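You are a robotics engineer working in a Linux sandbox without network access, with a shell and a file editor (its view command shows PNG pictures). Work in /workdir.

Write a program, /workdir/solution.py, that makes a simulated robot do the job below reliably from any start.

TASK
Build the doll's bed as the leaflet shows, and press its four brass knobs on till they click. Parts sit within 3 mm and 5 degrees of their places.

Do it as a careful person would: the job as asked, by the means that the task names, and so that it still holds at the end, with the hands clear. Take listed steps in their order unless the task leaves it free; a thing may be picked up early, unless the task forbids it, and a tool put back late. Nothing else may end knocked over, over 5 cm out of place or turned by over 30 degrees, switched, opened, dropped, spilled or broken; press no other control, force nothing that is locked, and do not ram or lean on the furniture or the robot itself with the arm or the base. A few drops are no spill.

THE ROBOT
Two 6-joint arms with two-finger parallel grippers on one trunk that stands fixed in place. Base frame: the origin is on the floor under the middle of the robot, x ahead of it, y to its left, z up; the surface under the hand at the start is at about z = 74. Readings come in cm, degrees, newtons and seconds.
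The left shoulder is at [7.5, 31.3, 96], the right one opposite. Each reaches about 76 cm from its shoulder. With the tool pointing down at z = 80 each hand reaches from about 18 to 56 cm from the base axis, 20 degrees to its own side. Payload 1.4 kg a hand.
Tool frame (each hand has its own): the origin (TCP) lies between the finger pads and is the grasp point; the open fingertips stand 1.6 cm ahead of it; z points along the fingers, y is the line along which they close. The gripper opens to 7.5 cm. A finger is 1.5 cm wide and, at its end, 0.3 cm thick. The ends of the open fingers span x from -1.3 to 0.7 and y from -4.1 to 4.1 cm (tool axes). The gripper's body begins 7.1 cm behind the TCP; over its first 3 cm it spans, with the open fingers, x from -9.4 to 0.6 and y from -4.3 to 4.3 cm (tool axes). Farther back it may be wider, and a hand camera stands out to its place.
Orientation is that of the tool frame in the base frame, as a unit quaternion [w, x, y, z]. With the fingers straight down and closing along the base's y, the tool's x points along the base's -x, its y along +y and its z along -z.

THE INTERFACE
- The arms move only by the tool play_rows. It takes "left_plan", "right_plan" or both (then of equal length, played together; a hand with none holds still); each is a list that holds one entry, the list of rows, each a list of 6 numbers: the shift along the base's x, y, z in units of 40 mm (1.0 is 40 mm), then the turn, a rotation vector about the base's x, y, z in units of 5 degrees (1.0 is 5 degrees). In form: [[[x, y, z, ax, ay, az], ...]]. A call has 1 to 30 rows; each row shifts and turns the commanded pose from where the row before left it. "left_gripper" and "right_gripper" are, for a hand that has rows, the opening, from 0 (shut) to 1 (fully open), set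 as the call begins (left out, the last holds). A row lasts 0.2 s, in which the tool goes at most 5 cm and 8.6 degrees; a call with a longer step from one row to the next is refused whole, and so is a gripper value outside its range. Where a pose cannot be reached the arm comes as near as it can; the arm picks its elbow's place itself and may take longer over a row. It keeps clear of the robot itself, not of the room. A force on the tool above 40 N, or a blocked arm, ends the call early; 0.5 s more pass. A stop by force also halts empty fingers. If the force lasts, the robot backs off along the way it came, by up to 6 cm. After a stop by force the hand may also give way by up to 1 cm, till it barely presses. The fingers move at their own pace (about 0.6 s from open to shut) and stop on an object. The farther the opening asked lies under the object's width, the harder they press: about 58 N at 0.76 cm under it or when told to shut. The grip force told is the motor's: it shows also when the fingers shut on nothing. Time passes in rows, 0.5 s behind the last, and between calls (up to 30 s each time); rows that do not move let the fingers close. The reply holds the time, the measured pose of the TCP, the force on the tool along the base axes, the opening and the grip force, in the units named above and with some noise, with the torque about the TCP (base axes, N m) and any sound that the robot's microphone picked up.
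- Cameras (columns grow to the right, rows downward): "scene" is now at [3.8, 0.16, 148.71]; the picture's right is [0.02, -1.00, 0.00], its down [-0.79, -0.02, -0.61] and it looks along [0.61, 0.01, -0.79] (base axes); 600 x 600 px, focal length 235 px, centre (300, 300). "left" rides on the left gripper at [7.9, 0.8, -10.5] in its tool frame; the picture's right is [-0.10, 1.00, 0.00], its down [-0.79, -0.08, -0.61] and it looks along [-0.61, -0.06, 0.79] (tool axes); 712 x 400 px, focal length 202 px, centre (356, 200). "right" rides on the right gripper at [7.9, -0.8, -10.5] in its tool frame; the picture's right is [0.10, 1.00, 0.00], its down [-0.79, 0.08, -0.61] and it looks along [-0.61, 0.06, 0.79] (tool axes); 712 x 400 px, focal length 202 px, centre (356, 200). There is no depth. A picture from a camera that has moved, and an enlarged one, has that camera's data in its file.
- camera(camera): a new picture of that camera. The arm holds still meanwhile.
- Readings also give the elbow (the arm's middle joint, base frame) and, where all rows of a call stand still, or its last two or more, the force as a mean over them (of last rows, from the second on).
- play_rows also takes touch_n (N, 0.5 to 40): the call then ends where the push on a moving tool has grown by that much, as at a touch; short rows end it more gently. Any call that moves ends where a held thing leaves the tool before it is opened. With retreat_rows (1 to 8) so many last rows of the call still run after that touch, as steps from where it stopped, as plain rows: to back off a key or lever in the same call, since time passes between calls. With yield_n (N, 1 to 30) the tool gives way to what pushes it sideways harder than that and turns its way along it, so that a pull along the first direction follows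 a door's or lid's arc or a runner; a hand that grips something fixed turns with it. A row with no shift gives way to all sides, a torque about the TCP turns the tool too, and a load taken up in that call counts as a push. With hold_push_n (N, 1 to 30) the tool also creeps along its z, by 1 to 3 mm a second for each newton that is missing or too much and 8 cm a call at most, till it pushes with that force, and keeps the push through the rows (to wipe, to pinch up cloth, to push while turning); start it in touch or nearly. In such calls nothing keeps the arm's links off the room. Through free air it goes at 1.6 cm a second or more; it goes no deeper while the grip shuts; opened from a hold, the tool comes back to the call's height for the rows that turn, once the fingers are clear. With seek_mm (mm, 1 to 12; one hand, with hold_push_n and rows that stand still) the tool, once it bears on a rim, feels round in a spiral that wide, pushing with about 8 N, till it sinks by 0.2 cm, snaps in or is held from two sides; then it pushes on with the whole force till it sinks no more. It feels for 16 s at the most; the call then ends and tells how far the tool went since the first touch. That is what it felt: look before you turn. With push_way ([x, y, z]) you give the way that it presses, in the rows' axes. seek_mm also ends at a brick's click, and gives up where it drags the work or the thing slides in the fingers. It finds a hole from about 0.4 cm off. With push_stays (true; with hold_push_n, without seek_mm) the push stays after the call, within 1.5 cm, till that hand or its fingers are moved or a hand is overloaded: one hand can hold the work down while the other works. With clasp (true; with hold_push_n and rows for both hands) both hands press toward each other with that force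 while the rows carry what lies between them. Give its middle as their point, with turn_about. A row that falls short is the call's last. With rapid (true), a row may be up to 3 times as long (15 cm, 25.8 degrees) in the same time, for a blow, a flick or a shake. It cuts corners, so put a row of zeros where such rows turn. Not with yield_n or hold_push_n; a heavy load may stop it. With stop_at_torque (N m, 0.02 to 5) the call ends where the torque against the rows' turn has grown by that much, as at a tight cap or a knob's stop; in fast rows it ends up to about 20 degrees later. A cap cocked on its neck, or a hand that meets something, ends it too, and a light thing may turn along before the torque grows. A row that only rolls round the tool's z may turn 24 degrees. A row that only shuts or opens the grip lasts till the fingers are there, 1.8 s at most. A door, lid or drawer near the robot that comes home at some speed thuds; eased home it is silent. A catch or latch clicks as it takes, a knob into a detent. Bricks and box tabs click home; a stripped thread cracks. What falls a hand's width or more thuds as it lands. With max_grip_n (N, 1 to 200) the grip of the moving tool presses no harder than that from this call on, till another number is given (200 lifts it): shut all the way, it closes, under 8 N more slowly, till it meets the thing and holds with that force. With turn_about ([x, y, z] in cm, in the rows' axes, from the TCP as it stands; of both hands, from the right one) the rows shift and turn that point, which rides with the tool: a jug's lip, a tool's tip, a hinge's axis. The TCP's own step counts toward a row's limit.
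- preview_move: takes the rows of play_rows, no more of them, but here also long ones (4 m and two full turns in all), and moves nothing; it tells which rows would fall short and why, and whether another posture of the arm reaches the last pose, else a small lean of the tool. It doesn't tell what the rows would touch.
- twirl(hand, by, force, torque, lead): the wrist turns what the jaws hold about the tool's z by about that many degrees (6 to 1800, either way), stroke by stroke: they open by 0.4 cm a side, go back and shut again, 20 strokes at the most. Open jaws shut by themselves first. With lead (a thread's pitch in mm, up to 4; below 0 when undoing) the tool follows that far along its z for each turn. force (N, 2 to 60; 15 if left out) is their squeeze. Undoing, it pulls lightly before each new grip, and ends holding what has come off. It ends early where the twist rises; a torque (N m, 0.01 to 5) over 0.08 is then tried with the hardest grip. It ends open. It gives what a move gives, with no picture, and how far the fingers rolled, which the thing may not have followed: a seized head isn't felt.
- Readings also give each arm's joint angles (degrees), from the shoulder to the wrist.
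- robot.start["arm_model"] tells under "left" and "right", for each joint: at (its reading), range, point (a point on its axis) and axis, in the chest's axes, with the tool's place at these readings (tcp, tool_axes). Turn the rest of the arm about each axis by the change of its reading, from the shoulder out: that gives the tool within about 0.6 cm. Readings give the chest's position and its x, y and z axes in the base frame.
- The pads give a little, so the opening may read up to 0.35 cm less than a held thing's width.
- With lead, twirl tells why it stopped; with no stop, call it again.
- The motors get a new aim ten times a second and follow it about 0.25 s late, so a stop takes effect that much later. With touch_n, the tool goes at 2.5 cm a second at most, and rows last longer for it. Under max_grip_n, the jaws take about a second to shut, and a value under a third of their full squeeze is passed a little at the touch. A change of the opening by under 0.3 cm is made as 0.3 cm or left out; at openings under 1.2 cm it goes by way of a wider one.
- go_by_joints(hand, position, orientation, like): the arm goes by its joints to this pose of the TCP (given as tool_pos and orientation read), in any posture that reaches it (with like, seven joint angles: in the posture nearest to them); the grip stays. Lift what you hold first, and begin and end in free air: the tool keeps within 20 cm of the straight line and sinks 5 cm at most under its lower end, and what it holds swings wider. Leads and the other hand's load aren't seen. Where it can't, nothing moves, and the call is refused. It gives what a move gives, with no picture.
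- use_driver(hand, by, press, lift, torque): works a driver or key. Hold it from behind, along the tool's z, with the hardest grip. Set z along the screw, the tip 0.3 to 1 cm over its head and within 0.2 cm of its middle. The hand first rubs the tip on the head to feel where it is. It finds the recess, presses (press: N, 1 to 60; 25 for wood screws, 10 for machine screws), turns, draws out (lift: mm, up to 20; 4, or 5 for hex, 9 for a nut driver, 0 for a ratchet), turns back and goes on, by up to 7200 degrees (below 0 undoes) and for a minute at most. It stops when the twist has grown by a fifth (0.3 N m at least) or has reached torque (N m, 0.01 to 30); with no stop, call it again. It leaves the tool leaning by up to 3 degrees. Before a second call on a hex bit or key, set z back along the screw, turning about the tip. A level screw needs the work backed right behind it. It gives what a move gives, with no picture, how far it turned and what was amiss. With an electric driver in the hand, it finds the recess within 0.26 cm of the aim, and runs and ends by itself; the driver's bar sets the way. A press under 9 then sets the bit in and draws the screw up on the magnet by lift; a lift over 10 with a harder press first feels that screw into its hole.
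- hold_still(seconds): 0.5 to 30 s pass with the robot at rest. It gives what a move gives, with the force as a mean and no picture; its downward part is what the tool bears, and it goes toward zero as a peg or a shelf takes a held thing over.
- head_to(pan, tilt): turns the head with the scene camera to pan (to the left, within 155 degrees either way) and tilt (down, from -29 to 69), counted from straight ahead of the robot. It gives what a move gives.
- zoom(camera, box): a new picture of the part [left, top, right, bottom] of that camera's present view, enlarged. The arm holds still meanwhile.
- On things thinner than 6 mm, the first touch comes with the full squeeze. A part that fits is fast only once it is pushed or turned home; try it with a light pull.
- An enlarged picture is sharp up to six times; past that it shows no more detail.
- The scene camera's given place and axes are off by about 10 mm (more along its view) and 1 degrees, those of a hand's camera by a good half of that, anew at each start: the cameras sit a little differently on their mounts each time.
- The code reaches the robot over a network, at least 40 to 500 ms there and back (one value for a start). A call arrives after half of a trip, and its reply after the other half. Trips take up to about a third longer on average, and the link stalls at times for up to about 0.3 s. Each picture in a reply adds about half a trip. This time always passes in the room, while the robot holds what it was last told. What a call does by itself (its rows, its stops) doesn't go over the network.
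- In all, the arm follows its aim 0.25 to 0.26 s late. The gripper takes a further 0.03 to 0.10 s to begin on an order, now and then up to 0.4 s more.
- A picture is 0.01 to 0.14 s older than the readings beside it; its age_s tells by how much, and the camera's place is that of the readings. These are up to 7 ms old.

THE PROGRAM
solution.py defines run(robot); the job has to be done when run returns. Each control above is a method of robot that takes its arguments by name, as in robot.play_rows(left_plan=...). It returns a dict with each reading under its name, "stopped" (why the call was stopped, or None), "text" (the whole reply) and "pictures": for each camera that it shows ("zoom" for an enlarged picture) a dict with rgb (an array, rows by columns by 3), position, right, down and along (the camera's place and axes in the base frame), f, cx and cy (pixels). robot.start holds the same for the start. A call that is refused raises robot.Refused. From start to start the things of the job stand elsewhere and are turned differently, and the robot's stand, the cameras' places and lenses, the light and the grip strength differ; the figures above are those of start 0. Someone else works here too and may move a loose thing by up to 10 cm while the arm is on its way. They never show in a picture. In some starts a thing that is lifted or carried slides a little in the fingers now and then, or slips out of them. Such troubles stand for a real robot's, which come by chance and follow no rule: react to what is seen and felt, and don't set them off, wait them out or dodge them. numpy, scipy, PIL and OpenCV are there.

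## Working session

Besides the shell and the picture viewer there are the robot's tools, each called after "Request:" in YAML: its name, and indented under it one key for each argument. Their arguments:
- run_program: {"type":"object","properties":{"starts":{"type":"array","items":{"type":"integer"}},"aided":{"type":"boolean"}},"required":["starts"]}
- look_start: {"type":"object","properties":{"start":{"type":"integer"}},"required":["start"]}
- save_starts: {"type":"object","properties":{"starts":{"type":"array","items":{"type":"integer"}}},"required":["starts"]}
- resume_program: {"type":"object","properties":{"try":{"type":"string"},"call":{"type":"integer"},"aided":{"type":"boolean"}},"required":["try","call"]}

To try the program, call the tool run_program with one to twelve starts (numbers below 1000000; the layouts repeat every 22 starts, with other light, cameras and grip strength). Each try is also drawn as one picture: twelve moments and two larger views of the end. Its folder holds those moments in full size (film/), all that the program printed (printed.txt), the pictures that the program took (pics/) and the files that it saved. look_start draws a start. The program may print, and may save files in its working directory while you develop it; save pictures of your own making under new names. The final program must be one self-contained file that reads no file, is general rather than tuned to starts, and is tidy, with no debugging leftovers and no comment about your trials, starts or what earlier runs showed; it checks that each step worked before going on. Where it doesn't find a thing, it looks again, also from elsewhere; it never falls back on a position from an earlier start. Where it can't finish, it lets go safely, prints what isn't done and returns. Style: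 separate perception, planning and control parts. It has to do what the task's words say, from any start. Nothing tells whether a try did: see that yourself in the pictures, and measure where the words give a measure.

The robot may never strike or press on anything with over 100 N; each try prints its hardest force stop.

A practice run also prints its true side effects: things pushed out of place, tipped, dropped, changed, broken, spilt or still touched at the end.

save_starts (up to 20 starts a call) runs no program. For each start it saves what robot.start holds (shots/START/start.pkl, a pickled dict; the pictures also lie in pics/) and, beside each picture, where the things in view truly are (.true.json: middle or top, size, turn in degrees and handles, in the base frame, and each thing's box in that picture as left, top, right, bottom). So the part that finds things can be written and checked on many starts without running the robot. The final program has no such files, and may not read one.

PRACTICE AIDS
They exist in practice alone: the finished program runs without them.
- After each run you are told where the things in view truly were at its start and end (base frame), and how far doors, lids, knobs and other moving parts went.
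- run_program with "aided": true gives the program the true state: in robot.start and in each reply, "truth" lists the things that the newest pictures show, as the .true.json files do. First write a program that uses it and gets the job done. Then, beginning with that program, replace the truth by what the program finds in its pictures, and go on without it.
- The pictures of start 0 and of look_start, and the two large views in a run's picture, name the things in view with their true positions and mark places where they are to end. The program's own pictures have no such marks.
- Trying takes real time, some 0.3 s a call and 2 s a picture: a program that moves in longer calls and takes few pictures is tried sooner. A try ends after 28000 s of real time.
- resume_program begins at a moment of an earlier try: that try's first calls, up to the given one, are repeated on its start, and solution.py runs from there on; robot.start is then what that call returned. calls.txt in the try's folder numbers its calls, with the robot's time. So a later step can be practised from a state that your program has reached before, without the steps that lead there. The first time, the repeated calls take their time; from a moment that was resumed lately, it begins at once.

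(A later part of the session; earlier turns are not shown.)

```bash
cd /workdir; grep -n -- "---- fill tall panel" runs/027_start72/log.txt | head -3; n=$(grep -n -- "---- fill tall panel" runs/027_start72/log.txt | head -1 | cut -d: -f1); sed -n "$n,+75p" runs/027_start72/log.txt | cut -c1-230
```

```text
718: 627  972.5  ---- fill tall panel
1261:1149 1546.7  ---- fill tall panel
1273:1156 1557.6  ---- fill tall panel
 627  972.5  ---- fill tall panel
 627  972.5   MOVE tall panel (47.76,-30.65,75.50 y-0.6 t0.0) -> tall panel (40.64,15.75,82.35 y0.2 t0.0) right cost 2.3 rough False lean 62
 628  981.3    mv l 17 d [ 44.14 -72.36   9.61  19.81   8.7   42.77] e [-0.95 -0.07 -0.09  0.27 -0.65 -0.7 ]
 629  982.3    anchor l [-0.16 -0.22 -0.    0.04 -0.05 -0.1 ]
 630  987.4    mv r 17 d [  0.6  -22.62  52.05 -95.46  52.67  41.39] e [0.01 0.69 0.19 0.73 0.28 0.19]
 631  987.4     FIT#113 v1 q0.76 | tool 0.21,0.7  0.1s
 631  987.4    inspect True tall panel (47.66,-30.84,75.50 y-0.0 t0.0) moved 0.21,1 T[48.5, -31.0, 81.0] y-90.0 t0 d[ 0.84 -0.16 -0.05]
 631  987.4    room 3.40 1.40
 632  990.3    mv r 6 d [ -0.75  11.27   3.86 -16.2   -1.04  -0.96] e [-0.1   0.42 -0.03  0.17 -0.18 -0.12]
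 632  990.3    steer [-1.7  0.1 -0.3 -0.4  0.1 -0.  -1.6  0.1 -0.3]
 633  991.7     mv r 1 d [ 0.   -0.48  0.    0.    0.    0.24] e [ 0.08 -0.01  0.03 -0.08  0.    0.15]
 633  991.7    steered 1 [ 0.1 -0.4  0.1  0.  -0.1  0.   0.  -0.4  0.1]
 634  993.0    grip 0.00 -> 0.52
 635  995.2    mv r 5 d [ -0.01 -11.91  -4.38  16.2    0.11  -0.02] e [-0.03 -0.38  0.33  0.38  0.23  0.  ]
 636 1001.0    mv r 21 d [  68.02   42.48 -101.3    82.48   54.94   46.95] e [ 0.09  1.52 -2.46  1.86 -0.2   0.3 ]
 636 1001.0    lookout [ 47.07 -10.7  117.36  62.52  40.84  28.72]
 637 1004.9    mv l 13 d [ 43.23  24.6   32.48 -12.79  41.57  29.52] e [ 0.1  -0.25 -0.08 -0.11 -0.34 -0.22]
 638 1004.9    FIT#114 v1 q0.47 | tool 0.49,0.9 POOR ['short end(41.29,-11.08,74.90 y0.5 t0.0)q0.34/189', 'rail(46.93,2.50,79.33 y90.7 t0.0)q0.34/52', 'slat(41.01,12.05,81.18 y0.5 t0.0)q0.33/37', 'slat(41.19,-2.35,81.18 y0.5 t0.0)
 642 1004.9     FIT#115 v4 q0.55 | bed 0.21,0.6 | tall panel 0.26,0.6 q0.57/304 (40.64,14.61,95.13 y0.8 t0.7) | tool 0.10,0.0 | tool 0.38,0.6 | T(40.67,16.10,74.90 y1.5 t0.0) S[-0.18  0.01] -0.9 POOR ['short end(41.19,-10.89,74.90
 642 1004.9    study off [-0.06 -1.58  3.63 -0.06 -1.38  3.7 ] T[41.0, 14.4, 100.7] y-90.0 t1 d[ 0.34 -0.27  0.02] T[41.3, 15.5, 83.5] y-90.0 t0 d[ 0.63 -0.6  -0.03]
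 643 1009.9    mv r 4 d [ 0.56  0.68  5.37 -6.9  -0.16 -0.26] e [ 0.08  0.66  0.14  0.38 -0.42 -0.14]
 647 1009.9     FIT#116 v4 q0.55 | bed 0.15,0.0 | tall panel 0.12,1.0 q0.63/410 (40.18,15.80,91.87 y0.9 t1.0) | tool 0.08,0.1 | tool 0.29,0.2 | T(40.59,16.20,74.90 y1.3 t0.0) S[-0.2   0.35] -1.3 POOR ['short end(40.98,-10.44,74.90
 647 1009.9    study off [-0.41 -0.44  0.38 -0.41 -0.34  0.44] T[41.0, 15.8, 97.1] y-89.0 t1 d[ 0.8  -0.1  -0.32] T[41.2, 15.5, 83.5] y-90.0 t0 d[ 0.61 -0.7  -0.03]
 647 1009.9    steer [ 4.3 11.6  2.9  0.   0.6  0.1  4.3  9.4  2.6]
 648 1014.0     mv r 1 d [ 0.    0.    0.   -1.7   0.33 -1.02] e [-0.01 -0.    0.7  -0.3  -0.21  0.12]
 649 1015.4     mv r 1 d [ 0.   -0.56  0.    0.    0.    0.12] e [-0.04  0.16  0.31  0.01 -0.02  0.  ]
 650 1016.8     mv r 1 d [ 0.   -0.39  0.    0.   -0.11  0.38] e [ 0.    0.37  0.37  0.01 -0.12 -0.2 ]
 651 1018.1     mv r 1 d [-0.71 -0.95  0.    0.   -1.46  0.68] e [ 0.08  0.58  0.12 -0.12  0.37 -0.08]
 651 1018.1    steered 4 [ 0.2  2.8  3.4 -0.   0.4  0.1  0.2  1.   2.5]
 651 1018.1    steer [ 0.2  2.8  0.6 -0.   0.4  0.   0.2  1.  -0.2]
 652 1019.5     mv r 1 d [ 0.    0.    0.   -0.34  0.   -0.36] e [0.04 0.06 0.01 0.28 0.02 0.25]
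 653 1020.8     mv r 1 d [ 0.   -0.11  0.    0.   -0.13  0.06] e [ 0.05 -0.18  0.1  -0.   -0.47  0.03]
 654 1022.2     mv r 1 d [-0.24  0.03  0.    0.    0.    0.  ] e [ 0.05 -0.04  0.08 -0.03 -0.01 -0.07]
 654 1022.2    steered 3 [ 1.  -0.2  0.7 -0.   0.3  0.   1.1  0.2 -0.7]
 658 1022.2     FIT#117 v4 q0.57 | bed 0.11,0.9 | tall panel 0.11,0.8 q0.55/419 (40.47,16.37,91.83 y1.5 t1.1) | tool 0.18,0.6 | tool 0.13,0.2 | T(40.48,16.08,74.90 y2.7 t0.0) S[-0.66  0.68] -1.4 POOR ['short end(41.04,-10.24,74.90
 658 1022.2    study off [0.01 0.13 0.27 0.01 0.44 0.48] T[41.3, 16.1, 97.2] y-88.0 t2 d[ 0.75 -0.19 -0.18] T[41.2, 15.5, 83.5] y-90.0 t0 d[ 0.72 -0.58 -0.03]
 658 1022.2    steer [  0.   -2.8   0.7  -0.   -0.6   0.    0.1 -10.2  -0.4]
 659 1026.3     mv r 1 d [ 0.   -0.08  0.    0.   -0.22 -1.62] e [ 0.08  0.01  0.33 -0.47  0.25  0.18]
 660 1027.6     mv r 1 d [ 0.   -0.08  0.    0.    0.   -0.47] e [-0.06 -0.74  1.29 -0.21 -0.   -0.2 ]
 661 1029.0     mv r 1 d [ 0.    0.12  0.   -0.94  0.    0.08] e [ 0.04  0.09  0.    0.14  0.04 -0.  ]
 662 1030.4     mv r 1 d [ 0.   -0.14  0.    0.   -0.16  0.  ] e [-0.09 -0.62  1.1  -0.31 -0.09 -0.  ]
 663 1031.8     mv r 1 d [ 0.    0.    0.   -0.63  0.    0.  ] e [ 0.01 -0.01 -0.   -0.06 -0.01 -0.02]
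 663 1031.8    steered 5 [-0.5 -0.6 -0.2 -0.  -0.2 -0.  -0.4 -0.8 -0.7]
 667 1031.8     FIT#118 v4 q0.64 | bed 0.09,0.0 | tall panel 0.92,0.9 q0.80/413 (41.19,16.10,91.18 y2.6 t0.7) | tool 0.06,0.1 | tool 0.08,0.1 | T(40.49,16.10,74.90 y2.5 t0.0) S[-0.6   0.67] -1.0 POOR ['short end(41.05,-10.24,74.90
 667 1031.8    study off [ 0.7  -0.02 -0.27  0.7  -0.04 -0.29] T[41.3, 15.9, 97.2] y-87.0 t1 d[ 0.11 -0.26  0.47] T[41.2, 15.5, 83.5] y-90.0 t0 d[ 0.71 -0.6  -0.03]
 667 1031.8    steer [-7.1 -0.   3.7 -0.1 -0.2  0.1 -7.2  0.4  3.8]
 668 1036.0     mv r 1 d [ 0.52 -1.02  0.    1.42  0.    1.25] e [-0.   -0.14  0.97 -0.61  0.06 -0.22]
 669 1037.3     mv r 1 d [ 0.   -0.39  0.    0.   -0.14  0.46] e [-0.07  0.2   0.22 -0.01 -0.22  0.04]
 670 1038.7     mv r 1 d [-0.03 -0.39  0.    0.    0.    0.23] e [-0.02  0.14  0.42 -0.08  0.05 -0.13]
 671 1040.0     mv r 1 d [ 0.   -0.31  0.   -0.41  0.    0.  ] e [ 0.   -0.64  0.75 -0.35  0.03  0.02]
 672 1041.4     mv r 1 d [-0.36  0.    0.    0.   -0.93  0.22] e [-0.04  0.02  0.03 -0.08  0.01  0.18]
 673 1042.8     mv r 1 d [ 0.    0.    0.    0.   -0.08 -0.24] e [ 0.03 -0.03  0.11  0.05 -0.51 -0.09]
 674 1044.1     mv r 1 d [ 0.   -0.06  0.    0.    0.51  0.28] e [-0.04  0.09  0.   -0.03 -0.2   0.05]
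 675 1045.5     mv r 1 d [ 0.   -0.12  0.    0.    0.   -0.25] e [ 0.    0.11 -0.    0.01 -0.    0.03]
 675 1045.5    steered 8 [ 0.6 -0.7  1.2 -0.   0.7  0.   0.7  0.1 -0.1]
 679 1045.5     FIT#119 v4 q0.64 | bed 0.15,0.1 | tall panel 0.25,1.3 q0.81/421 (40.26,16.24,91.76 y2.7 t3.2) | tool 0.04,0.0 | tool 0.07,0.1 | T(40.49,16.08,74.90 y2.7 t0.0) S[-0.75  0.81] -1.7 POOR ['short end(40.98,-10.12,74.90
 679 1045.5    study off [-0.23  0.17  0.04 -0.23  0.17  0.55] T[40.6, 15.8, 97.8] y-87.0 t3 d[ 0.15 -0.2   0.5 ] T[41.2, 15.5, 83.5] y-90.0 t0 d[ 0.71 -0.58 -0.03]
 679 1045.5    steer [ 2.4 -4.2  2.  -0.   0.8  0.   2.5 -3.2 -0.9]
 680 1049.6     mv r 1 d [ 0.61  0.4   0.   -0.8   1.93 -1.27] e [-0.07 -0.05  0.02  0.39 -0.34  0.1 ]
 681 1050.9     mv r 1 d [ 0.    0.    0.   -0.37  0.19  0.  ] e [-0.12 -0.04  0.06 -0.45 -0.12 -0.  ]
 682 1052.3     mv r 1 d [ 0.55  0.31  0.    0.    1.1  -0.65] e [-0.13 -0.2   0.01  0.11 -0.33 -0.35]
 683 1053.7     mv r 1 d [0.  0.  0.  0.  0.  0.5] e [-0.04 -0.06  0.01 -0.02  0.03 -0.12]
 684 1055.0     mv r 1 d [0.   0.18 0.   0.   0.   0.23] e [-0.16 -0.16  0.39 -0.05 -0.1  -0.22]
 685 1056.4     mv r 1 d [ 0.   -0.19  0.    0.   -0.37  0.52] e [-0.01  0.16  0.   -0.04 -0.23 -0.01]
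 686 1057.8     mv r 1 d [ 0.   -0.15  0.    0.    0.24  0.  ] e [ 0.11 -0.26  0.62 -0.06 -0.04  0.02]
 687 1059.2     mv r 1 d [ 0.    0.    0.   -0.44  0.28  0.  ] e [ 0.09 -0.02  0.08 -0.16  0.13  0.07]
 687 1059.2    steered 8 [ 0.4 -1.4 -0.2  0.   0.3 -0.   0.4 -2.3 -0.1]
 691 1059.2     FIT#120 v4 q0.65 | bed 0.18,0.2 | tall panel 0.15,1.0 q0.85/422 (40.63,15.99,91.70 y2.3 t1.3) | tool 0.02,0.1 | tool 0.20,0.3 | T(40.52,16.10,74.90 y2.6 t0.0) S[-0.91  1.21] -1.7  1.3s
 691 1059.2    study off [ 0.1  -0.15  0.25  0.1  -0.07  0.23] T[40.7, 15.6, 97.8] y-88.0 t1 d[ 0.08 -0.27  0.55] T[41.2, 15.5, 83.5] y-90.0 t0 d[ 0.68 -0.6  -0.03]
 692 1063.5    mv r 2 d [ 0.    1.12 -6.34  5.25  0.   -0.06] e [ 0.    0.14  0.45 -0.13 -0.   -0.05]
 696 1063.5    FIT#121 v4 q0.65 | bed 0.13,0.5 | tall panel 0.41,0.3 q0.85/412 (40.56,15.90,93.54 y2.3 t0.7) | tool 0.07,0.1 | tool 0.17,0.4 | T(40.59,16.09,74.90 y2.0 t0.0) S[-0.87  1.58] -2.1  1.2s
 697 1067.0    anchor r [-0.02 -0.06  0.01 -0.02  0.02  0.02]
 701 1067.0     FIT#122 v4 q0.70 | bed 0.25,0.2 | tall panel 0.18,0.7 q0.88/405 (40.64,15.88,93.66 y2.3 t0.6) | tool 0.06,0.6 | tool 0.09,0.1 | T(40.54,16.02,74.90 y2.2 t0.0) S[-0.82  1.59] -2.0  1.2s
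 701 1067.0    study off [ 0.09 -0.13  2.17  0.09 -0.16  2.22] T[40.7, 15.6, 99.5] y-88.0 t1 d[ 0.04 -0.23  0.29] T[41.2, 15.5, 83.5] y-90.0 t0 d[ 0.66 -0.52 -0.03]
 702 1071.2    mv r 2 d [ 0.36  0.38  2.17 -2.02  0.63  0.16] e [ 0.03 -0.03 -0.12  0.79 -0.04  0.16]
 706 1071.2     FIT#123 v4 q0.70 | bed 0.29,0.3 | tall panel 0.14,1.0 q0.86/418 (40.40,15.78,92.37 y2.1 t0.8) | tool 0.03,0.2 | tool 0.05,0.1 | T(40.67,16.07,74.90 y1.7 t0.0) S[-0.51  1.48] -1.1 POOR ['short panel(50.31,-28.71,75.
```

```bash
cd /workdir && ls && ls src dev runs | head -120 && cat dev/cfg.json && wc -l src/*.py
```

```text
bak
dev
pics
runs
shots
solution.py
src
start0
dev:
b.sh
base.py
build.sh
cfg.json
draw.py
dry.py
dryall.sh
ed.py
env.py
ev.sh
fric.py
harness.py
ingrip.py
kin.py
layouts.json
mix.py
mock.py
mont.py
param.py
press.py
press2.py
pview.py
rail.py
rail2.py
rail3.py
resurvey.py
rp.py
seg.sh
seq.py
shape.py
sq.py
stat.py
state.py
surv.py
svy.py
truth.py
util.py
why.py
x_drift.py
x_press.py
xl.sh

runs:
002_start0
003_start17
004_start0
005_start0
006_start0
007_start1
007_start12
007_start17
007_start18
008_start1
008_start17
009_start0
009_start1
009_start2
009_start3
009_start4
009_start5
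009_start6
009_start7
009_start8
009_start9
010_start0
011_start1
011_start10
011_start12
011_start14
011_start17
011_start2
011_start3
011_start4
011_start5
011_start6
011_start7
011_start8
012_start0
012_start1
012_start12
012_start14
012_start17
012_start2
012_start3
012_start4
012_start5
012_start7
012_start8
012_start9
013_start0
013_start1
013_start2
013_start3
013_start4
013_start7
013_start8
013_start9
014_start10
014_start11
014_start13
014_start19
014_start22
014_start24
014_start25
014_start31
014_start4
014_start5
014_start7
014_start8
015_start0
016_start6
017_start6
018_start12
018_start15
018_start6
018_start9
019_start10
019_start12
019_start15
{"resume": ["027_start67", 752], "seq": [[[0, 0, 15], [0, 0, 15]], {"hold_push_n": 20, "push_way": [0, 0, -1], "rows": 3, "to": [0, 0, 23], "over": 2}, {"hold_push_n": 25, "push_way": [0, 0, -1], "rows": 3, "to": [0, 0, 29], "over": 2}, {"hold_push_n": 25, "push_way": [0, 0, -1], "rows": 3, "to": [0, 0, 29, 0, 0, 0.3], "over": 2}, {"hold_push_n": 25, "push_way": [0, 0, -1], "rows": 3, "to": [0, 0, 29, 0, 0, -0.3], "over": 2}, {"hold_push_n": 25, "push_way": [0, 0, -1], "rows": 3, "to": [0, 0, 29, 0, 0, 0.3], "over": 2}, {"hold_push_n": 30, "push_way": [0, 0, -1], "rows": 3, "to": [0, 0, 34, 0, 0, 0.3], "over": 2}, {"hold_push_n": 30, "push_way": [0, 0, -1], "rows": 3, "to": [0, 0, 34, 0, 0, -0.3], "over": 2}, {"hold_push_n": 30, "push_way": [0, 0, -1], "rows": 3, "to": [0, 0, 34, 0, 0, 0.3], "over": 2}, {"hold_push_n": 30, "push_way": [0, 0, -1], "rows": 8, "to": [0, 0, 34, 0, 0, -0.3], "over": 2}], "look": 0, "limit": 5000}   264 src/a_geometry.py
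   117 src/b_models.py
   213 src/b_robot.py
   317 src/c_fit.py
   304 src/d_find.py
   308 src/e_world.py
   298 src/f_grasps.py
   465 src/g_plan.py
   184 src/h_drive.py
   415 src/i_hand.py
   262 src/j_job.py
  3147 total
```

```bash
cd /workdir && cat src/e_world.py
```

```text
# ======================================================================================
# Perception: the model of the world, kept up to date by looks
# ======================================================================================

class ArmModel:
    """Where one arm, its fingers and its camera truly stand."""

    def __init__(self, drive, picture):
        self.drive, self.side, self.linkage = drive, drive.side, drive.linkage
        self.calibration = Calibration(self.linkage)
        self.tool = Frame(self.linkage.pose(drive.q))
        self.camera = Frame(self.tool.pose.inv @ camera_pose(picture), self.tool)
        self.fingers = {s: Frame(Pose(), self.tool, solid) for s, solid in FINGER_SOLIDS.items()}
        self.links = {k: Frame(Pose(), None, solid) for k, solid in LINK_SCREENS.items()}
        self.bodies = [*self.fingers.values(), *self.links.values(),
                       *(Frame(Pose(), self.fingers[s], solid) for s, solid in FINGER_FEET.items()),
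                       Frame(Pose(), self.tool, PALM), Frame(Pose(), self.tool, CAMERA_MOUNT)]
        self.update()

    def update(self):
        self.q, self.opening = self.drive.q, self.drive.reading("width")
        places, axes = self.calibration.chain(self.q)
        self.tool.local = Pose(places[-1], axes[-1])
        for k, link in self.links.items():
            link.local = Pose(places[k], axes[k])
        for side, finger in self.fingers.items():
            finger.local = Pose((0, side * self.opening / 2, 0))

    def fit_camera(self, pictures):
        """Finds how the camera sits on the hand from the open fingers in its pictures."""
        views = [View(picture, self.camera) for picture in pictures]
        fit = Fit(views, self.fingers.values(), {self.camera: freedom(0.6, 0.4)}, spacing=5)
        fit.search()
        fit.refine((5, 3, 2))


class World:
    """The board, the parts, the arms and the cameras. Places count from the board as first seen."""

    BOARD_LEVEL = 74.9
    WORK_AREA = box(-25, 23, -56, 62, -1, 5)
    BED_ROOM = box(-10, 10, -16, 16, 0, 14)
    POOR = 0.35

    def __init__(self, link, drives):
        self.link = link
        self.start_pictures = link.readings["pictures"]
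        self.arms = [ArmModel(drive, self.start_pictures[drive.side]) for drive in drives]
        self.scene = Frame(camera_pose(self.start_pictures["scene"]))
        cameras = {"scene": self.scene, **{arm.side: arm.camera for arm in self.arms}}
        self.wide = {name: View(self.start_pictures[name], camera) for name, camera in cameras.items()}
        self.board = Frame(Pose(), None, SOLIDS["board"])
        self.bed = Frame(Pose())
        self.parts, self.holder, self.felt = [], None, {}

    def update(self):
        for arm in self.arms:
            arm.update()

    @property
    def things(self):
        return self.parts + [self.holder] * (self.holder is not None)

    @property
    def screens(self):
        return [body for arm in self.arms for body in arm.bodies]

    def loose(self, kind=None):
        return [part for part in self.parts if part.slot is None and kind in (None, part.kind)]

    def missing(self, kind):
        return COUNTS[kind] - sum(part.kind == kind for part in self.parts)

    def held(self, body):
        return any(body.rides_on(arm.tool) for arm in self.arms)

    def forget(self, part):
        self.parts.remove(part)
        if part.slot:
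            part.slot.part = None

    # ---- pictures ---------------------------------------------------------------------

    def _window(self, name, points, most):
        """The part of a camera's picture that holds these points; None where it is most of it."""
        wide = self.wide[name]
        points = points[wide.shows(points, -60)]
        if not len(points):
            return None
        pixels = np.clip(wide.project(points)[0], 0, wide.size)
        half = max(np.max(np.ptp(pixels, axis=0) / wide.size), 1 / most) * wide.size / 2
        middle = np.clip((pixels.min(0) + pixels.max(0)) / 2, half, wide.size - half)
        return np.r_[middle - half, middle + half] if half[0] < 0.4 * wide.size[0] else None

    def scene_view(self, points):
        return View(self.link.picture("scene", self._window("scene", points, 6)), self.scene)

    def hand_view(self, arm, points=np.zeros((0, 3))):
        self.update()
        return View(self.link.picture(arm.side, self._window(arm.side, points, 3.5)), arm.camera)

    def overview(self, wide):
        """The whole work area, put together from enlargements of the scene camera."""
        strips = [self.board.pose(box(-25, 23, y, y + 43, -1, 5)) for y in (-57, -19, 19)]
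        return mosaic([wide] + [self.link.picture("scene", self._window("scene", strip, 6)) for strip in strips],
                      self.scene)

    # ---- finding ----------------------------------------------------------------------

    def first_survey(self):
        """Finds the board, fits the scene camera to it, and finds the parts."""
        wide = self.link.picture("scene")
        green = green_view(wide, self.scene)
        self.board.local = guess_board(green, self.BOARD_LEVEL)
        free = {self.board: on_table(1.5, 1.5), self.scene: freedom((0, 0, 1.2), 1.0)}
        fit = Fit([green], [Frame(Pose(), self.board, SOLIDS["felt"])], free)
        fit.search()
        fit.refine((4, 3))
        view = self.overview(wide)
        if Fit([view], [self.board], free).refine((8, 5, 3)).quality() < 0.5:
            return False
        self.find_missing(view)
        for end in self.loose("tall end"):
            end.local = nearest_twin(end.kind, end.pose, self.board.pose)
        free = {thing: thing.doubt for thing in self.things}
        Fit([view], self.things + [self.board], {**free, self.scene: freedom(0.3, 0.2)}, self.screens).refine()
        return True

    def survey(self):
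        """Checks everything in an overview, and looks for the parts that aren't where they were."""
        view = self.overview(self.link.picture("scene"))
        self._follow_board(view)
        for end in [part for part in self.parts if part.slot and part.family == "end"]:
            self._follow_end(end, view)
        for part in self._strays(self.fit([view], {self.bed: on_table(0.1, 0.3)}), 10):
            self.forget(part)
        self.find_missing(view, every_way=True)

    def _follow_board(self, view):
        """If the board has slid, so has what lies on it."""
        self.update()
        before = self.board.pose
        fit = Fit([view], [self.board], {self.board: on_table(0.5, 0.7)}, self.things + self.screens)
        fit.search()
        if fit.refine().quality() < 0.5 or max(before.gap_to(self.board.pose)) < 0.2:
            fit.undo()
        for frame in self.things + [self.bed]:
            if frame.parent is None and floor_at(self.board, *frame.pose.p[:2]) == self.BOARD_LEVEL:
                frame.local = self.board.pose @ before.inv @ frame.local

    def _follow_end(self, end, view):
        """Looks for an end of the bed ever farther from where it stood; if it is gone, forgets it."""
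        bodies, screens = [part for part in self.parts if part.rides_on(end)], self.things + self.screens
        as_known = Fit([view], bodies, {end: end.doubt}, screens).refine()
        as_known.undo()
        if as_known.seen(end) < 40 or as_known.quality(end) > 0.7:
            return
        for shift, turn in ((0.4, 1.5), (1.5, 5), (4, 12)):
            fit = Fit([view], bodies, {end: on_table(shift, turn)}, screens)
            fit.search()
            if fit.refine().quality(end) > 0.7:
                return
            fit.undo()
        if as_known.quality(end) < 0.3:
            self.forget(end)

    def _strays(self, fit, points):
        """The loose parts that should show in a fit's views but don't."""
        return [part for part in self.loose()
                if part.parent is None and fit.seen(part) >= points and fit.quality(part) < self.POOR]

    def _finder(self, view):
        if view.camera not in self.felt:
            self.felt[view.camera] = felt_colour(view, self.board)
        return Finder(view, self.board, self.things + self.screens, self.felt[view.camera])

    def find_missing(self, view, every_way=False):
        """Looks through one view for the parts whose places aren't known."""
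        self.update()
        finder = self._finder(view)
        if not any(map(self.missing, COUNTS)) and self.holder:
            return
        low, high = self.WORK_AREA[0], self.WORK_AREA[-1]
        places = self.board.pose(np.mgrid[low[0]:high[0]:0.55, low[1]:high[1]:0.55, 0:1].reshape(3, -1).T)
        places = places[view.shows(places, -20)][:, :2]
        for usual in (True, False) if every_way else (True,):
            for kind in filter(self.missing, COUNTS):
                rolls = ROLLS[family(kind)][:1] if usual else ROLLS[family(kind)][1:2]
                if usual or kind != "knob":
                    self.parts += finder.find(kind, self.missing(kind), places, rolls)
        panels = [part.pose for part in self.loose() if part.family == "panel" and part.pose.tilt < 20]
        if self.holder is None and len(panels) == 2:
            middle = (panels[0].p + panels[1].p) / 2
            self.holder = Part("holder", flat_pose(*middle[:2], self.board.pose.p[2], panels[0].yaw))

    # ---- tracking ---------------------------------------------------------------------

    def fit(self, views, suspects=None):
        """Fits the model to new views, and teaches the arms' calibrations by it.

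        `suspects` are frames that may be off by more than usual. The bed keeps its shape
        unless it is one of them.
        """
        self.update()
        suspects = suspects or {}
        for part in self.parts:
            if part.slot and part.family != "end" and not self.held(part):
                part.place(nearest_twin(part.kind, part.slot.pose, part.pose), part.parent)
        arms = [arm for arm in self.arms if any(view.camera is arm.camera for view in views)]
        things = [thing for thing in self.things if thing in suspects or not self.held(thing) and any(
            view.shows(thing.pose(thing.solid.balls[:, :3])).any() for view in views)]
        free = {thing: thing.doubt for thing in things if thing.slot is None or self.bed in suspects}
        free.update({self.bed: on_table(0.1, 0.3), self.scene: freedom(0.06, 0.04), **suspects})
        free.update({arm.tool: arm.calibration.doubt(arm.q) for arm in arms})
        scene, fit = self.scene.local, Fit(views, things + [self.board], free, self.things + self.screens)
        for arm in arms:
            fit.search_for(arm.tool, [body for body in fit.bodies if not self.held(body)],
                           [view for view in views if view.camera is arm.camera])
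        starts = [fit.x.copy()]
        for frame in suspects:
            fit.search_for(frame, [thing for thing in things if thing.rides_on(frame)])
            starts.append(fit.x.copy())
        if fit.refine_best(starts, (7, 4, 3)).quality() < self.POOR:
            fit.undo()
        else:
            for arm in arms:
                slot = fit.slots[arm.tool]
                arm.calibration.learn(arm.q, arm.tool.pose, fit.covariance[slot, slot])
        self.scene.local = scene
        self.update()
        return fit

    def look(self, arm, suspects=None):
        """Fits the model to a hand's picture, and has a survey settle what doesn't fit."""
        view = self.hand_view(arm)
        if self._strays(self.fit([view], suspects), 30):
            self.survey()
        return view

    def study(self, arm, focus, suspects=None):
        """Looks closely at points of the bed: from the hand, the head, and the other hand if it keeps watch."""
        views = [self.hand_view(arm), self.scene_view(np.vstack([focus, self.bed.pose(self.BED_ROOM)]))]
        for other in self.arms:
            about = (focus[:, None] + box(-1, 1, -1, 1, -1, 1) * (2 if other is arm else 5)).reshape(-1, 3)
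            if (self._window(arm.side, about, 3.5) is not None if other is arm
                    else self.wide[other.side].shows(focus, 20).all()):
                views.append(self.hand_view(other, about))
        return self.fit(views, {self.bed: on_table(0.2, 0.6), **(suspects or {})})

    def inspect(self, part, arm):
        """Looks from a hand how a loose part lies; returns whether it is still there."""
        about = part.corners(2.5)
        self.parts.remove(part)
        views = [self.hand_view(arm)]
        self.fit(views)
        views += [self.hand_view(arm, about)] if part.kind == "knob" else []
        finder = self._finder(views[-1])
        as_known, afresh = finder.weigh(part.kind, part.pose), finder.identify(part.kind, part.pose)
        merit, pose = afresh if afresh[0] > as_known[0] + 0.04 * (part.kind != "knob") else as_known
        if merit < 0.5:
            self.find_missing(views[0])
            return False
        part.local, tilting = pose, on_edge(part.kind, pose, self.board)
        views += [self.scene_view(about)] if tilting else []
        Fit(views, [part], {part: looseness(part.kind, pose, tilting)}, self.things + self.screens, 5).refine((7, 4, 3))
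        part.set_loose(part.pose)
        self.parts.append(part)
        return True

    def slippage(self, part, fit):
        """Where a held bar fits badly, looks for it all along its length; returns how far off it was."""
        if fit.quality(part) > 0.77:
            return 0.0
        views, found, rivals = fit.views + [self.scene_view(part.corners(6))], part.local, []
        for along in np.arange(-7, 8) * 0.12 * part.solid.high[0]:
            part.local = found @ Pose(EX * along)
            rival = Fit(views, [part], {part: part.doubt * (2 if along else 0.2)}, self.things + self.screens)
            rival.search(tries=900)
            rivals.append((rival.refine().quality() + 0.06 * (along == 0) - 0.004 * abs(along), part.local))
        part.local = max(rivals, key=first)[1]
        return found.gap_to(part.local)[0]

    def confirm(self, part, slot, arm):
        """Looks whether a part that was let go sits in its slot; if so, it joins the bed."""
        on_end = part.family in ("panel", "knob")
        part.place(part.pose, slot.supports[0].part if on_end else self.bed)
        part.slot = slot.part = None
        tilt = 6 if part.kind == "knob" else np.degrees(0.7 / part.solid.radius)
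        leeway = on_table(0.3, 2) if part.family == "end" else freedom((0.15, 0.15, 0.5), (tilt, tilt, tilt / 3))
        dragged = {support.part: on_table(0.15, 1) for support in slot.supports if part.kind == "rail"}
        fit = self.study(arm, part.corners(), {part: leeway, **dragged})
        quality, stances = fit.quality(part), slot.stances(part.pose)
        if len(stances) > 1 or not slot.holds(part.pose) and part.family != "end":
            rivals = []
            for pose in [part.pose] + stances:
                part.place(pose, part.parent)
                rival = Fit(fit.views, [part], {part: leeway * 0.15}, self.things + self.screens).refine((4, 3))
                rivals.append((rival.quality() + 0.08 * (pose in stances), part.local))
            quality, part.local = max(rivals, key=first)
        if quality < 0.6 or not slot.holds(part.pose):
            part.set_loose(part.pose)
            return False
        part.place(nearest_twin(part.kind, part.pose, slot.pose), part.parent)
        part.slot, slot.part = slot, part
        part.doubt = on_table(0.1, 0.35) if part.family == "end" else freedom(0.06, np.degrees(0.05 / part.solid.radius))
        return True
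```

```bash
cd /workdir && cat src/c_fit.py
```

```text
# ======================================================================================
# Perception: fitting models to the edges in pictures
# ======================================================================================

class View:
    """A picture with the frame of its camera (x right, y down, z along)."""

    BINS = 8
    BLOOM = 0.7  # pixels by which the bright side of an edge grows, for its slope in the log picture

    def __init__(self, picture, camera):
        self.rgb = np.ascontiguousarray(picture["rgb"])
        self.camera = camera
        self.f = float(picture["f"])
        self.centre = np.array([picture["cx"], picture["cy"]], float) - 0.5
        self.size = np.array(self.rgb.shape[1::-1])
        self.log = np.log(self.rgb.astype(np.float32) + 24)
        self.smooth = cv2.GaussianBlur(self.log, (0, 0), 0.9)
        self._edge_maps, self._blurred = {}, {}

    def project(self, points):
        """Pixels and depths of points."""
        local = self.camera.pose.inv(points)
        depth = local[..., 2]
        return self.centre + self.f * local[..., :2] / np.maximum(depth, 0.1)[..., None], depth

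    def shows(self, points, border=2):
        pixels, depth = self.project(points)
        return (depth > 1) & np.all((pixels > border) & (pixels < self.size - 1 - border), -1)

    def rays(self, pixels):
        flat = (np.asarray(pixels, float) - self.centre) / self.f
        return np.concatenate([flat, np.ones_like(flat[..., :1])], -1) @ self.camera.pose.R.T

    def on_level(self, pixels, z):
        rays, eye = self.rays(pixels), self.camera.pose.p
        return eye + rays * ((z - eye[2]) / rays[..., 2:])

    def blurred(self, sigma):
        if sigma not in self._blurred:
            self._blurred[sigma] = cv2.GaussianBlur(self.log, (0, 0), sigma)
        return self._blurred[sigma]

    def outside(self, bodies):
        """The bodies, less the camera's own housing."""
        return [b for b in bodies if not (b.solid is CAMERA_MOUNT and b.parent is self.camera.parent)]

    def cover(self, bodies):
        """Mask of the pixels that these bodies take up."""
        mask = np.zeros(self.rgb.shape[:2], np.uint8)
        for body in self.outside(bodies):
            for low, high in body.solid.bulk:
                corners = body.pose(box(*np.c_[low, high].ravel()))
                depth = self.project(corners)[1] - 1
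                a, b = np.nonzero((depth[:, None] > 0) & (depth <= 0))
                cuts = corners[a] + (corners[b] - corners[a]) * (depth[a] / (depth[a] - depth[b]))[:, None]
                if depth.max() > 0:
                    pixels = self.project(np.vstack([corners[depth > 0], cuts]))[0]
                    cv2.fillConvexPoly(mask, cv2.convexHull(pixels.astype(np.int32)), 1)
        return mask

    def edge_map(self, shrink):
        """Edge strength for each direction of the normal, in a shrunken picture."""
        if shrink not in self._edge_maps:
            small = cv2.resize(self.smooth, None, fx=1 / shrink, fy=1 / shrink,
                               interpolation=cv2.INTER_AREA)
            gx, gy = (cv2.Sobel(small, cv2.CV_32F, a, 1 - a, scale=1 / 8) for a in (1, 0))
            total = np.ones((1, 3), np.float32)
            xx, yy, xy = (cv2.transform(a * b, total) for a, b in ((gx, gx), (gy, gy), (gx, gy)))
            power = np.sqrt(xx + yy) + 1e-6
            strength = power / (power + 0.09)
            c, s = (xx - yy) / power ** 2, 2 * xy / power ** 2
            maps = []
            for angle in np.arange(self.BINS) * 2 * np.pi / self.BINS:
                match = np.maximum(c * np.float32(np.cos(angle)) + s * np.float32(np.sin(angle)), 0)
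                maps.append(np.pad(cv2.GaussianBlur(strength * match ** 2, (0, 0), 0.8), 1))
            self._edge_maps[shrink] = np.array(maps)
        return self._edge_maps[shrink]

    def edges_across(self, pixels, normals, reach, grain, keep=4):
        """Offsets and strengths of the clearest edges along each normal, blind to detail finer than `grain`."""
        step = max(1.0, reach / 14, grain)
        along = np.arange(-np.ceil(reach / step) - 2, np.ceil(reach / step) + 3) * step
        tangents = normals[:, ::-1] * (1, -1)
        image = self.smooth if step < 1.5 else self.blurred(round(step) * 0.6)
        profile = 0
        for side in (-2.0, 0.0, 2.0):
            grid = (pixels + side * tangents)[:, None] + along[:, None] * normals[:, None]
            profile = profile + cv2.remap(image, grid.astype(np.float32), None, cv2.INTER_LINEAR,
                                          borderMode=cv2.BORDER_REPLICATE) / 3
        rise = (profile[:, 2:] - profile[:, :-2]) / 2
        slope = np.linalg.norm(rise, axis=2)
        before, here, after = slope[:, :-2], slope[:, 1:-1], slope[:, 2:]
        peaks = np.where((here >= before) & (here > after), here, 0)
        fine = 0.5 * (before - after) / np.minimum(before - 2 * here + after, -1e-9)
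        best = np.argsort(-peaks, axis=1)[:, :keep]
        bloom = self.BLOOM * rise[:, 1:-1].mean(2)
        offsets = np.take_along_axis(along[2:-2] + step * (np.clip(fine, -1, 1) + bloom), best, 1)
        peaks = np.take_along_axis(peaks, best, 1) ** 2
        return offsets, peaks / (peaks + 0.05 ** 2)


class Outline:
    """Points on the edges of one body that one view shows."""

    def __init__(self, view, body, others, spacing):
        self.view, self.body = view, body
        solid, pose, eye = body.solid, body.pose, view.camera.pose.p
        sight = pose.inv(eye) - solid.points
        face_a, face_b = (np.sum(sight * n, 1) > 0 for n in (solid.normals_a, solid.normals_b))
        index = np.flatnonzero((face_a ^ face_b) | (solid.sharp & face_a))
        index = index[view.shows(pose(solid.points[index]), 3)]
        self.points, self.tangents, self.lines = (a[index] for a in (solid.points, solid.tangents, solid.lines))
        pixels, normals, length = self.image()
        direction = np.round(np.arctan2(normals[:, 1], normals[:, 0]) / np.pi * 6) % 6
        cell = np.floor(pixels / spacing)
        key = ((cell[:, 0] * 1000 + cell[:, 1]) * 6 + direction) * 64 + self.lines % 64
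        index = np.unique(key, return_index=True)[1]
        index = index[length[index] > 0.2]
        for other in others:
            if len(index):
                into = other.pose.inv
                grow = -0.015 if other is body else other.solid.veil
                index = index[~other.solid.hides((into @ pose)(self.points[index]), into(eye), grow)]
        self.points, self.tangents, self.lines = (a[index] for a in (self.points, self.tangents, self.lines))

    def image(self):
        """Pixels, unit normals in the picture, and foreshortening of the edge points."""
        pose = self.body.pose
        pixels, depth = self.view.project(pose(self.points))
        way = self.view.project(pose(self.points + 0.01 * self.tangents))[0] - pixels
        length = np.linalg.norm(way, axis=1) * depth / (0.01 * self.view.f)
        return pixels, unit(way)[:, ::-1] * (1, -1), length

    def motion(self, free):
        """Pixel motion of each point for a unit step of each unknown."""
        points, camera = self.body.pose(self.points), self.view.camera.pose
        local = camera.inv(points)
        columns = []
        for frame, basis in free.items():
            sign = self.body.rides_on(frame) - self.view.camera.rides_on(frame)
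            axes = np.eye(3) if frame.parent is None else frame.parent.pose.R
            shift, turn = (axes @ basis[:3]).T, (axes @ basis[3:]).T
            columns.append(sign * (shift + cross(turn[None], (points - frame.pose.p)[:, None])))
        move = np.concatenate(columns, 1) @ camera.R
        flat = local[:, None, :2] / local[:, None, 2:]
        return (move[..., :2] - flat * move[..., 2:]) * (self.view.f / local[:, 2, None, None])


def freedom(shift, turn):
    """Independent uncertainties of a pose: cm along, and degrees about, its parent's axes."""
    basis = np.diag(np.r_[np.broadcast_to(shift, 3), np.radians(np.broadcast_to(turn, 3))])
    return basis[:, basis.any(0)]


def on_table(shift, turn):
    return freedom((shift, shift, 0), (0, 0, turn))


class Fit:
    """Moves frames, each within its uncertainty, till the bodies' edges meet the pictures'."""

    POINT_ERROR, LINE_ERROR = 0.6, 0.3  # pixels
    MODEL_ERROR, MISMATCH, GRAIN = 0.02, 0.035, 0.035  # cm

    def __init__(self, views, bodies, free, screens=(), spacing=9):
        self.views, self.bodies, self.free, self.spacing = views, list(bodies), free, spacing
        self.screens = self.bodies + [s for s in screens if s not in self.bodies]
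        self.start = {frame: frame.local for frame in free}
        ends = np.cumsum([basis.shape[1] for basis in free.values()])
        self.slots = {f: slice(e - b.shape[1], e) for (f, b), e in zip(free.items(), ends)}
        self.x = np.zeros(ends[-1])
        self.covariance = np.eye(ends[-1])
        self.support = {}

    def set(self, x):
        self.x = x
        for frame, basis in self.free.items():
            twist, start = basis @ x[self.slots[frame]], self.start[frame]
            frame.local = Pose(start.p + twist[:3], rot_vec(twist[3:]) @ start.R)

    def search_for(self, frame, bodies, views=None):
        """Coarse search for one of the frames alone, by some of the bodies."""
        frame.local = self.start[frame]
        alone = Fit(views or self.views, bodies, {frame: self.free[frame]}, self.screens, self.spacing)
        alone.search(tries=300 * len(alone.x))
        self.x[self.slots[frame]] = alone.x

    def undo(self):
        self.set(np.zeros_like(self.x))

    def outlines(self, spacing):
        centres = np.array([s.pose(s.solid.centre) for s in self.screens])
        radii = np.array([s.solid.radius + s.solid.veil for s in self.screens])
        found = []
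        for view in self.views:
            rays = centres - view.camera.pose.p
            away = np.linalg.norm(rays, axis=1)
            spread = np.where(away > radii, np.arcsin(np.minimum(radii / away, 1)), np.pi)
            frame = unit(view.rays([(0, 0), view.size / 2, view.size]))
            field = np.arccos(frame @ frame[1] - 1e-9).max()
            for i, body in enumerate(self.bodies):
                if np.arccos(unit(rays[i]) @ frame[1] * 0.999999) < field + spread[i]:
                    apart = np.arccos(unit(rays) @ unit(rays[i]) * 0.999999)
                    before = (apart < spread + spread[i]) & (away - radii < away[i] + radii[i])
                    others = view.outside(self.screens[k] for k in np.flatnonzero(before))
                    found.append(Outline(view, body, others, spacing))
        return [outline for outline in found if len(outline.points) > 2]

    def search(self, tries=2500, most=260):
        """Coarse search for the best overlay within the uncertainties; returns its score."""
        random = np.random.default_rng(0)
        outlines = self.outlines(self.spacing)
        if not outlines:
            return 0.0
        sets = []
        for outline in outlines:
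            pixels, normals, _ = outline.image()
            pick = random.permutation(len(pixels))[:max(25, most // len(outlines))]
            angle = np.arctan2(normals[pick, 1], normals[pick, 0])
            bins = np.round(angle / np.pi * View.BINS).astype(int) % View.BINS
            sets.append((outline.view, pixels[pick], bins, outline.motion(self.free)[pick]))
        count = sum(len(pixels) for _, pixels, _, _ in sets)
        spread = sum(np.einsum("nka,nla->kl", m, m) for *_, m in sets) / count
        power, axes = np.linalg.eigh(spread)
        reach = np.sqrt(np.maximum(power, 1e-9))
        blur = max(1.5, reach.max() / 3.5)
        steps = (random.normal(size=(tries, len(reach))) * 1.2 * reach / np.hypot(reach, blur)) @ axes.T
        while True:
            score = -0.004 * np.sum((self.x + steps) ** 2, 1)
            for view, pixels, bins, motion in sets:
                own = np.sqrt(np.mean(np.sum(motion ** 2, (1, 2))) / reach.dot(reach))
                shrink = int(2 ** np.clip(np.round(np.log2(blur * own / 1.3 + 1e-9)), 0, 4))
                maps = view.edge_map(shrink)
                spots = [np.clip((pixels[:, a] + steps @ motion[..., a].T + 0.5) / shrink + 1,
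                                 0, maps.shape[2 - a] - 1).astype(np.int32) for a in (0, 1)]
                score = score + maps[bins, spots[1], spots[0]].sum(1) / count
            order = np.argsort(-score)
            if blur <= 1.5:
                self.set(self.x + steps[order[0]])
                return float(score[order[0]])
            wander = np.minimum(1.0 * blur / reach, 0.8)
            blur = max(1.5, blur / 1.6)
            parents = steps[order[(random.random(tries // 2) ** 2 * tries / 25).astype(int)]]
            steps = np.vstack([steps[order[:20]],
                               parents + (random.normal(size=parents.shape) * wander) @ axes.T])

    def _blur(self, scale):
        """By how many pixels an edge may miss its model and still count."""
        return np.hypot(0.6, self.MISMATCH * scale)

    def _measure(self, outlines, reach):
        """For all edge points: their motion, the edges near them, their lines, and pixels to the cm."""
        parts, lines = [], 0
        for outline in outlines:
            pixels, normals, _ = outline.image()
            scale = outline.view.f / outline.view.project(outline.body.pose(outline.points))[1]
            own = np.unique(outline.lines, return_inverse=True)[1]
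            blur = self._blur(np.median(scale))
            edges = outline.view.edges_across(pixels, normals, max(reach, 2.5 * blur), self.GRAIN * np.median(scale))
            parts.append((np.einsum("nka,na->nk", outline.motion(self.free), normals), *edges, own + lines, scale))
            lines += own.max() + 1
        return [np.concatenate(part) for part in zip(*parts)]

    def _solve(self, rows, offsets, like, lines, scale):
        """The least-squares step and its normal matrix; the points of a line share one error."""
        share = like.sum(1) + 1e-9
        rows = np.c_[rows, np.sum(like * offsets, 1) / share]
        weight = share / self.POINT_ERROR ** 2
        common = np.hypot(self.LINE_ERROR, self.MODEL_ERROR * scale)
        by_line = sparse.csr_matrix((weight * common, (lines, np.arange(len(lines)))))
        sums = by_line @ rows
        normal = rows.T @ (rows * weight[:, None]) - sums.T @ (sums / (1 + by_line @ common)[:, None])
        pull, normal = normal[:-1, -1] - self.x, normal[:-1, :-1] + np.eye(len(self.x))
        return np.linalg.solve(normal, pull), normal

    def refine(self, reaches=(8, 4)):
        """Least squares on the nearest edges; `support` then tells how well each body fits."""
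        self.support = {}
        for reach in reaches:
            outlines = self.outlines(self.spacing)
            if not outlines:
                return self
            rows, offsets, strength, lines, scale = self._measure(outlines, reach)
            step, blur = np.zeros_like(self.x), self._blur(scale)[:, None]
            for width in np.geomspace(reach / 2, reach / 8, 6):
                miss = offsets - (rows @ step)[:, None]
                like = strength * np.exp(-0.5 * miss ** 2 / (width ** 2 + blur ** 2))
                like /= like.sum(1, keepdims=True) + 0.25
                step, normal = self._solve(rows, offsets, like, lines, scale)
            self.set(self.x + step)
        self.covariance = np.linalg.inv(normal)
        hits = np.split(like.sum(1) / 0.8, np.cumsum([len(o.points) for o in outlines])[:-1])
        for outline, hit in zip(outlines, hits):
            self.support.setdefault(outline.body, []).extend(hit)
        return self

    def refine_best(self, starts, reaches):
        """Refines from each of several starts and keeps the best result; the earlier one wins a near tie."""
        results = []
        for k, x in enumerate(starts):
            self.set(x)
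            self.refine(reaches)
            results.append((self.quality() - 0.001 * k, self.x, self.covariance, self.support))
        _, x, self.covariance, self.support = max(results, key=first)
        self.set(x)
        return self

    def quality(self, body=None):
        """Share of a body's edge points (or of all) that lie on an edge in the pictures."""
        hits = [h for b, own in self.support.items() if body in (None, b) for h in own]
        return float(np.sum(hits) / (len(hits) + 4))

    def seen(self, body):
        return len(self.support.get(body, ()))
```

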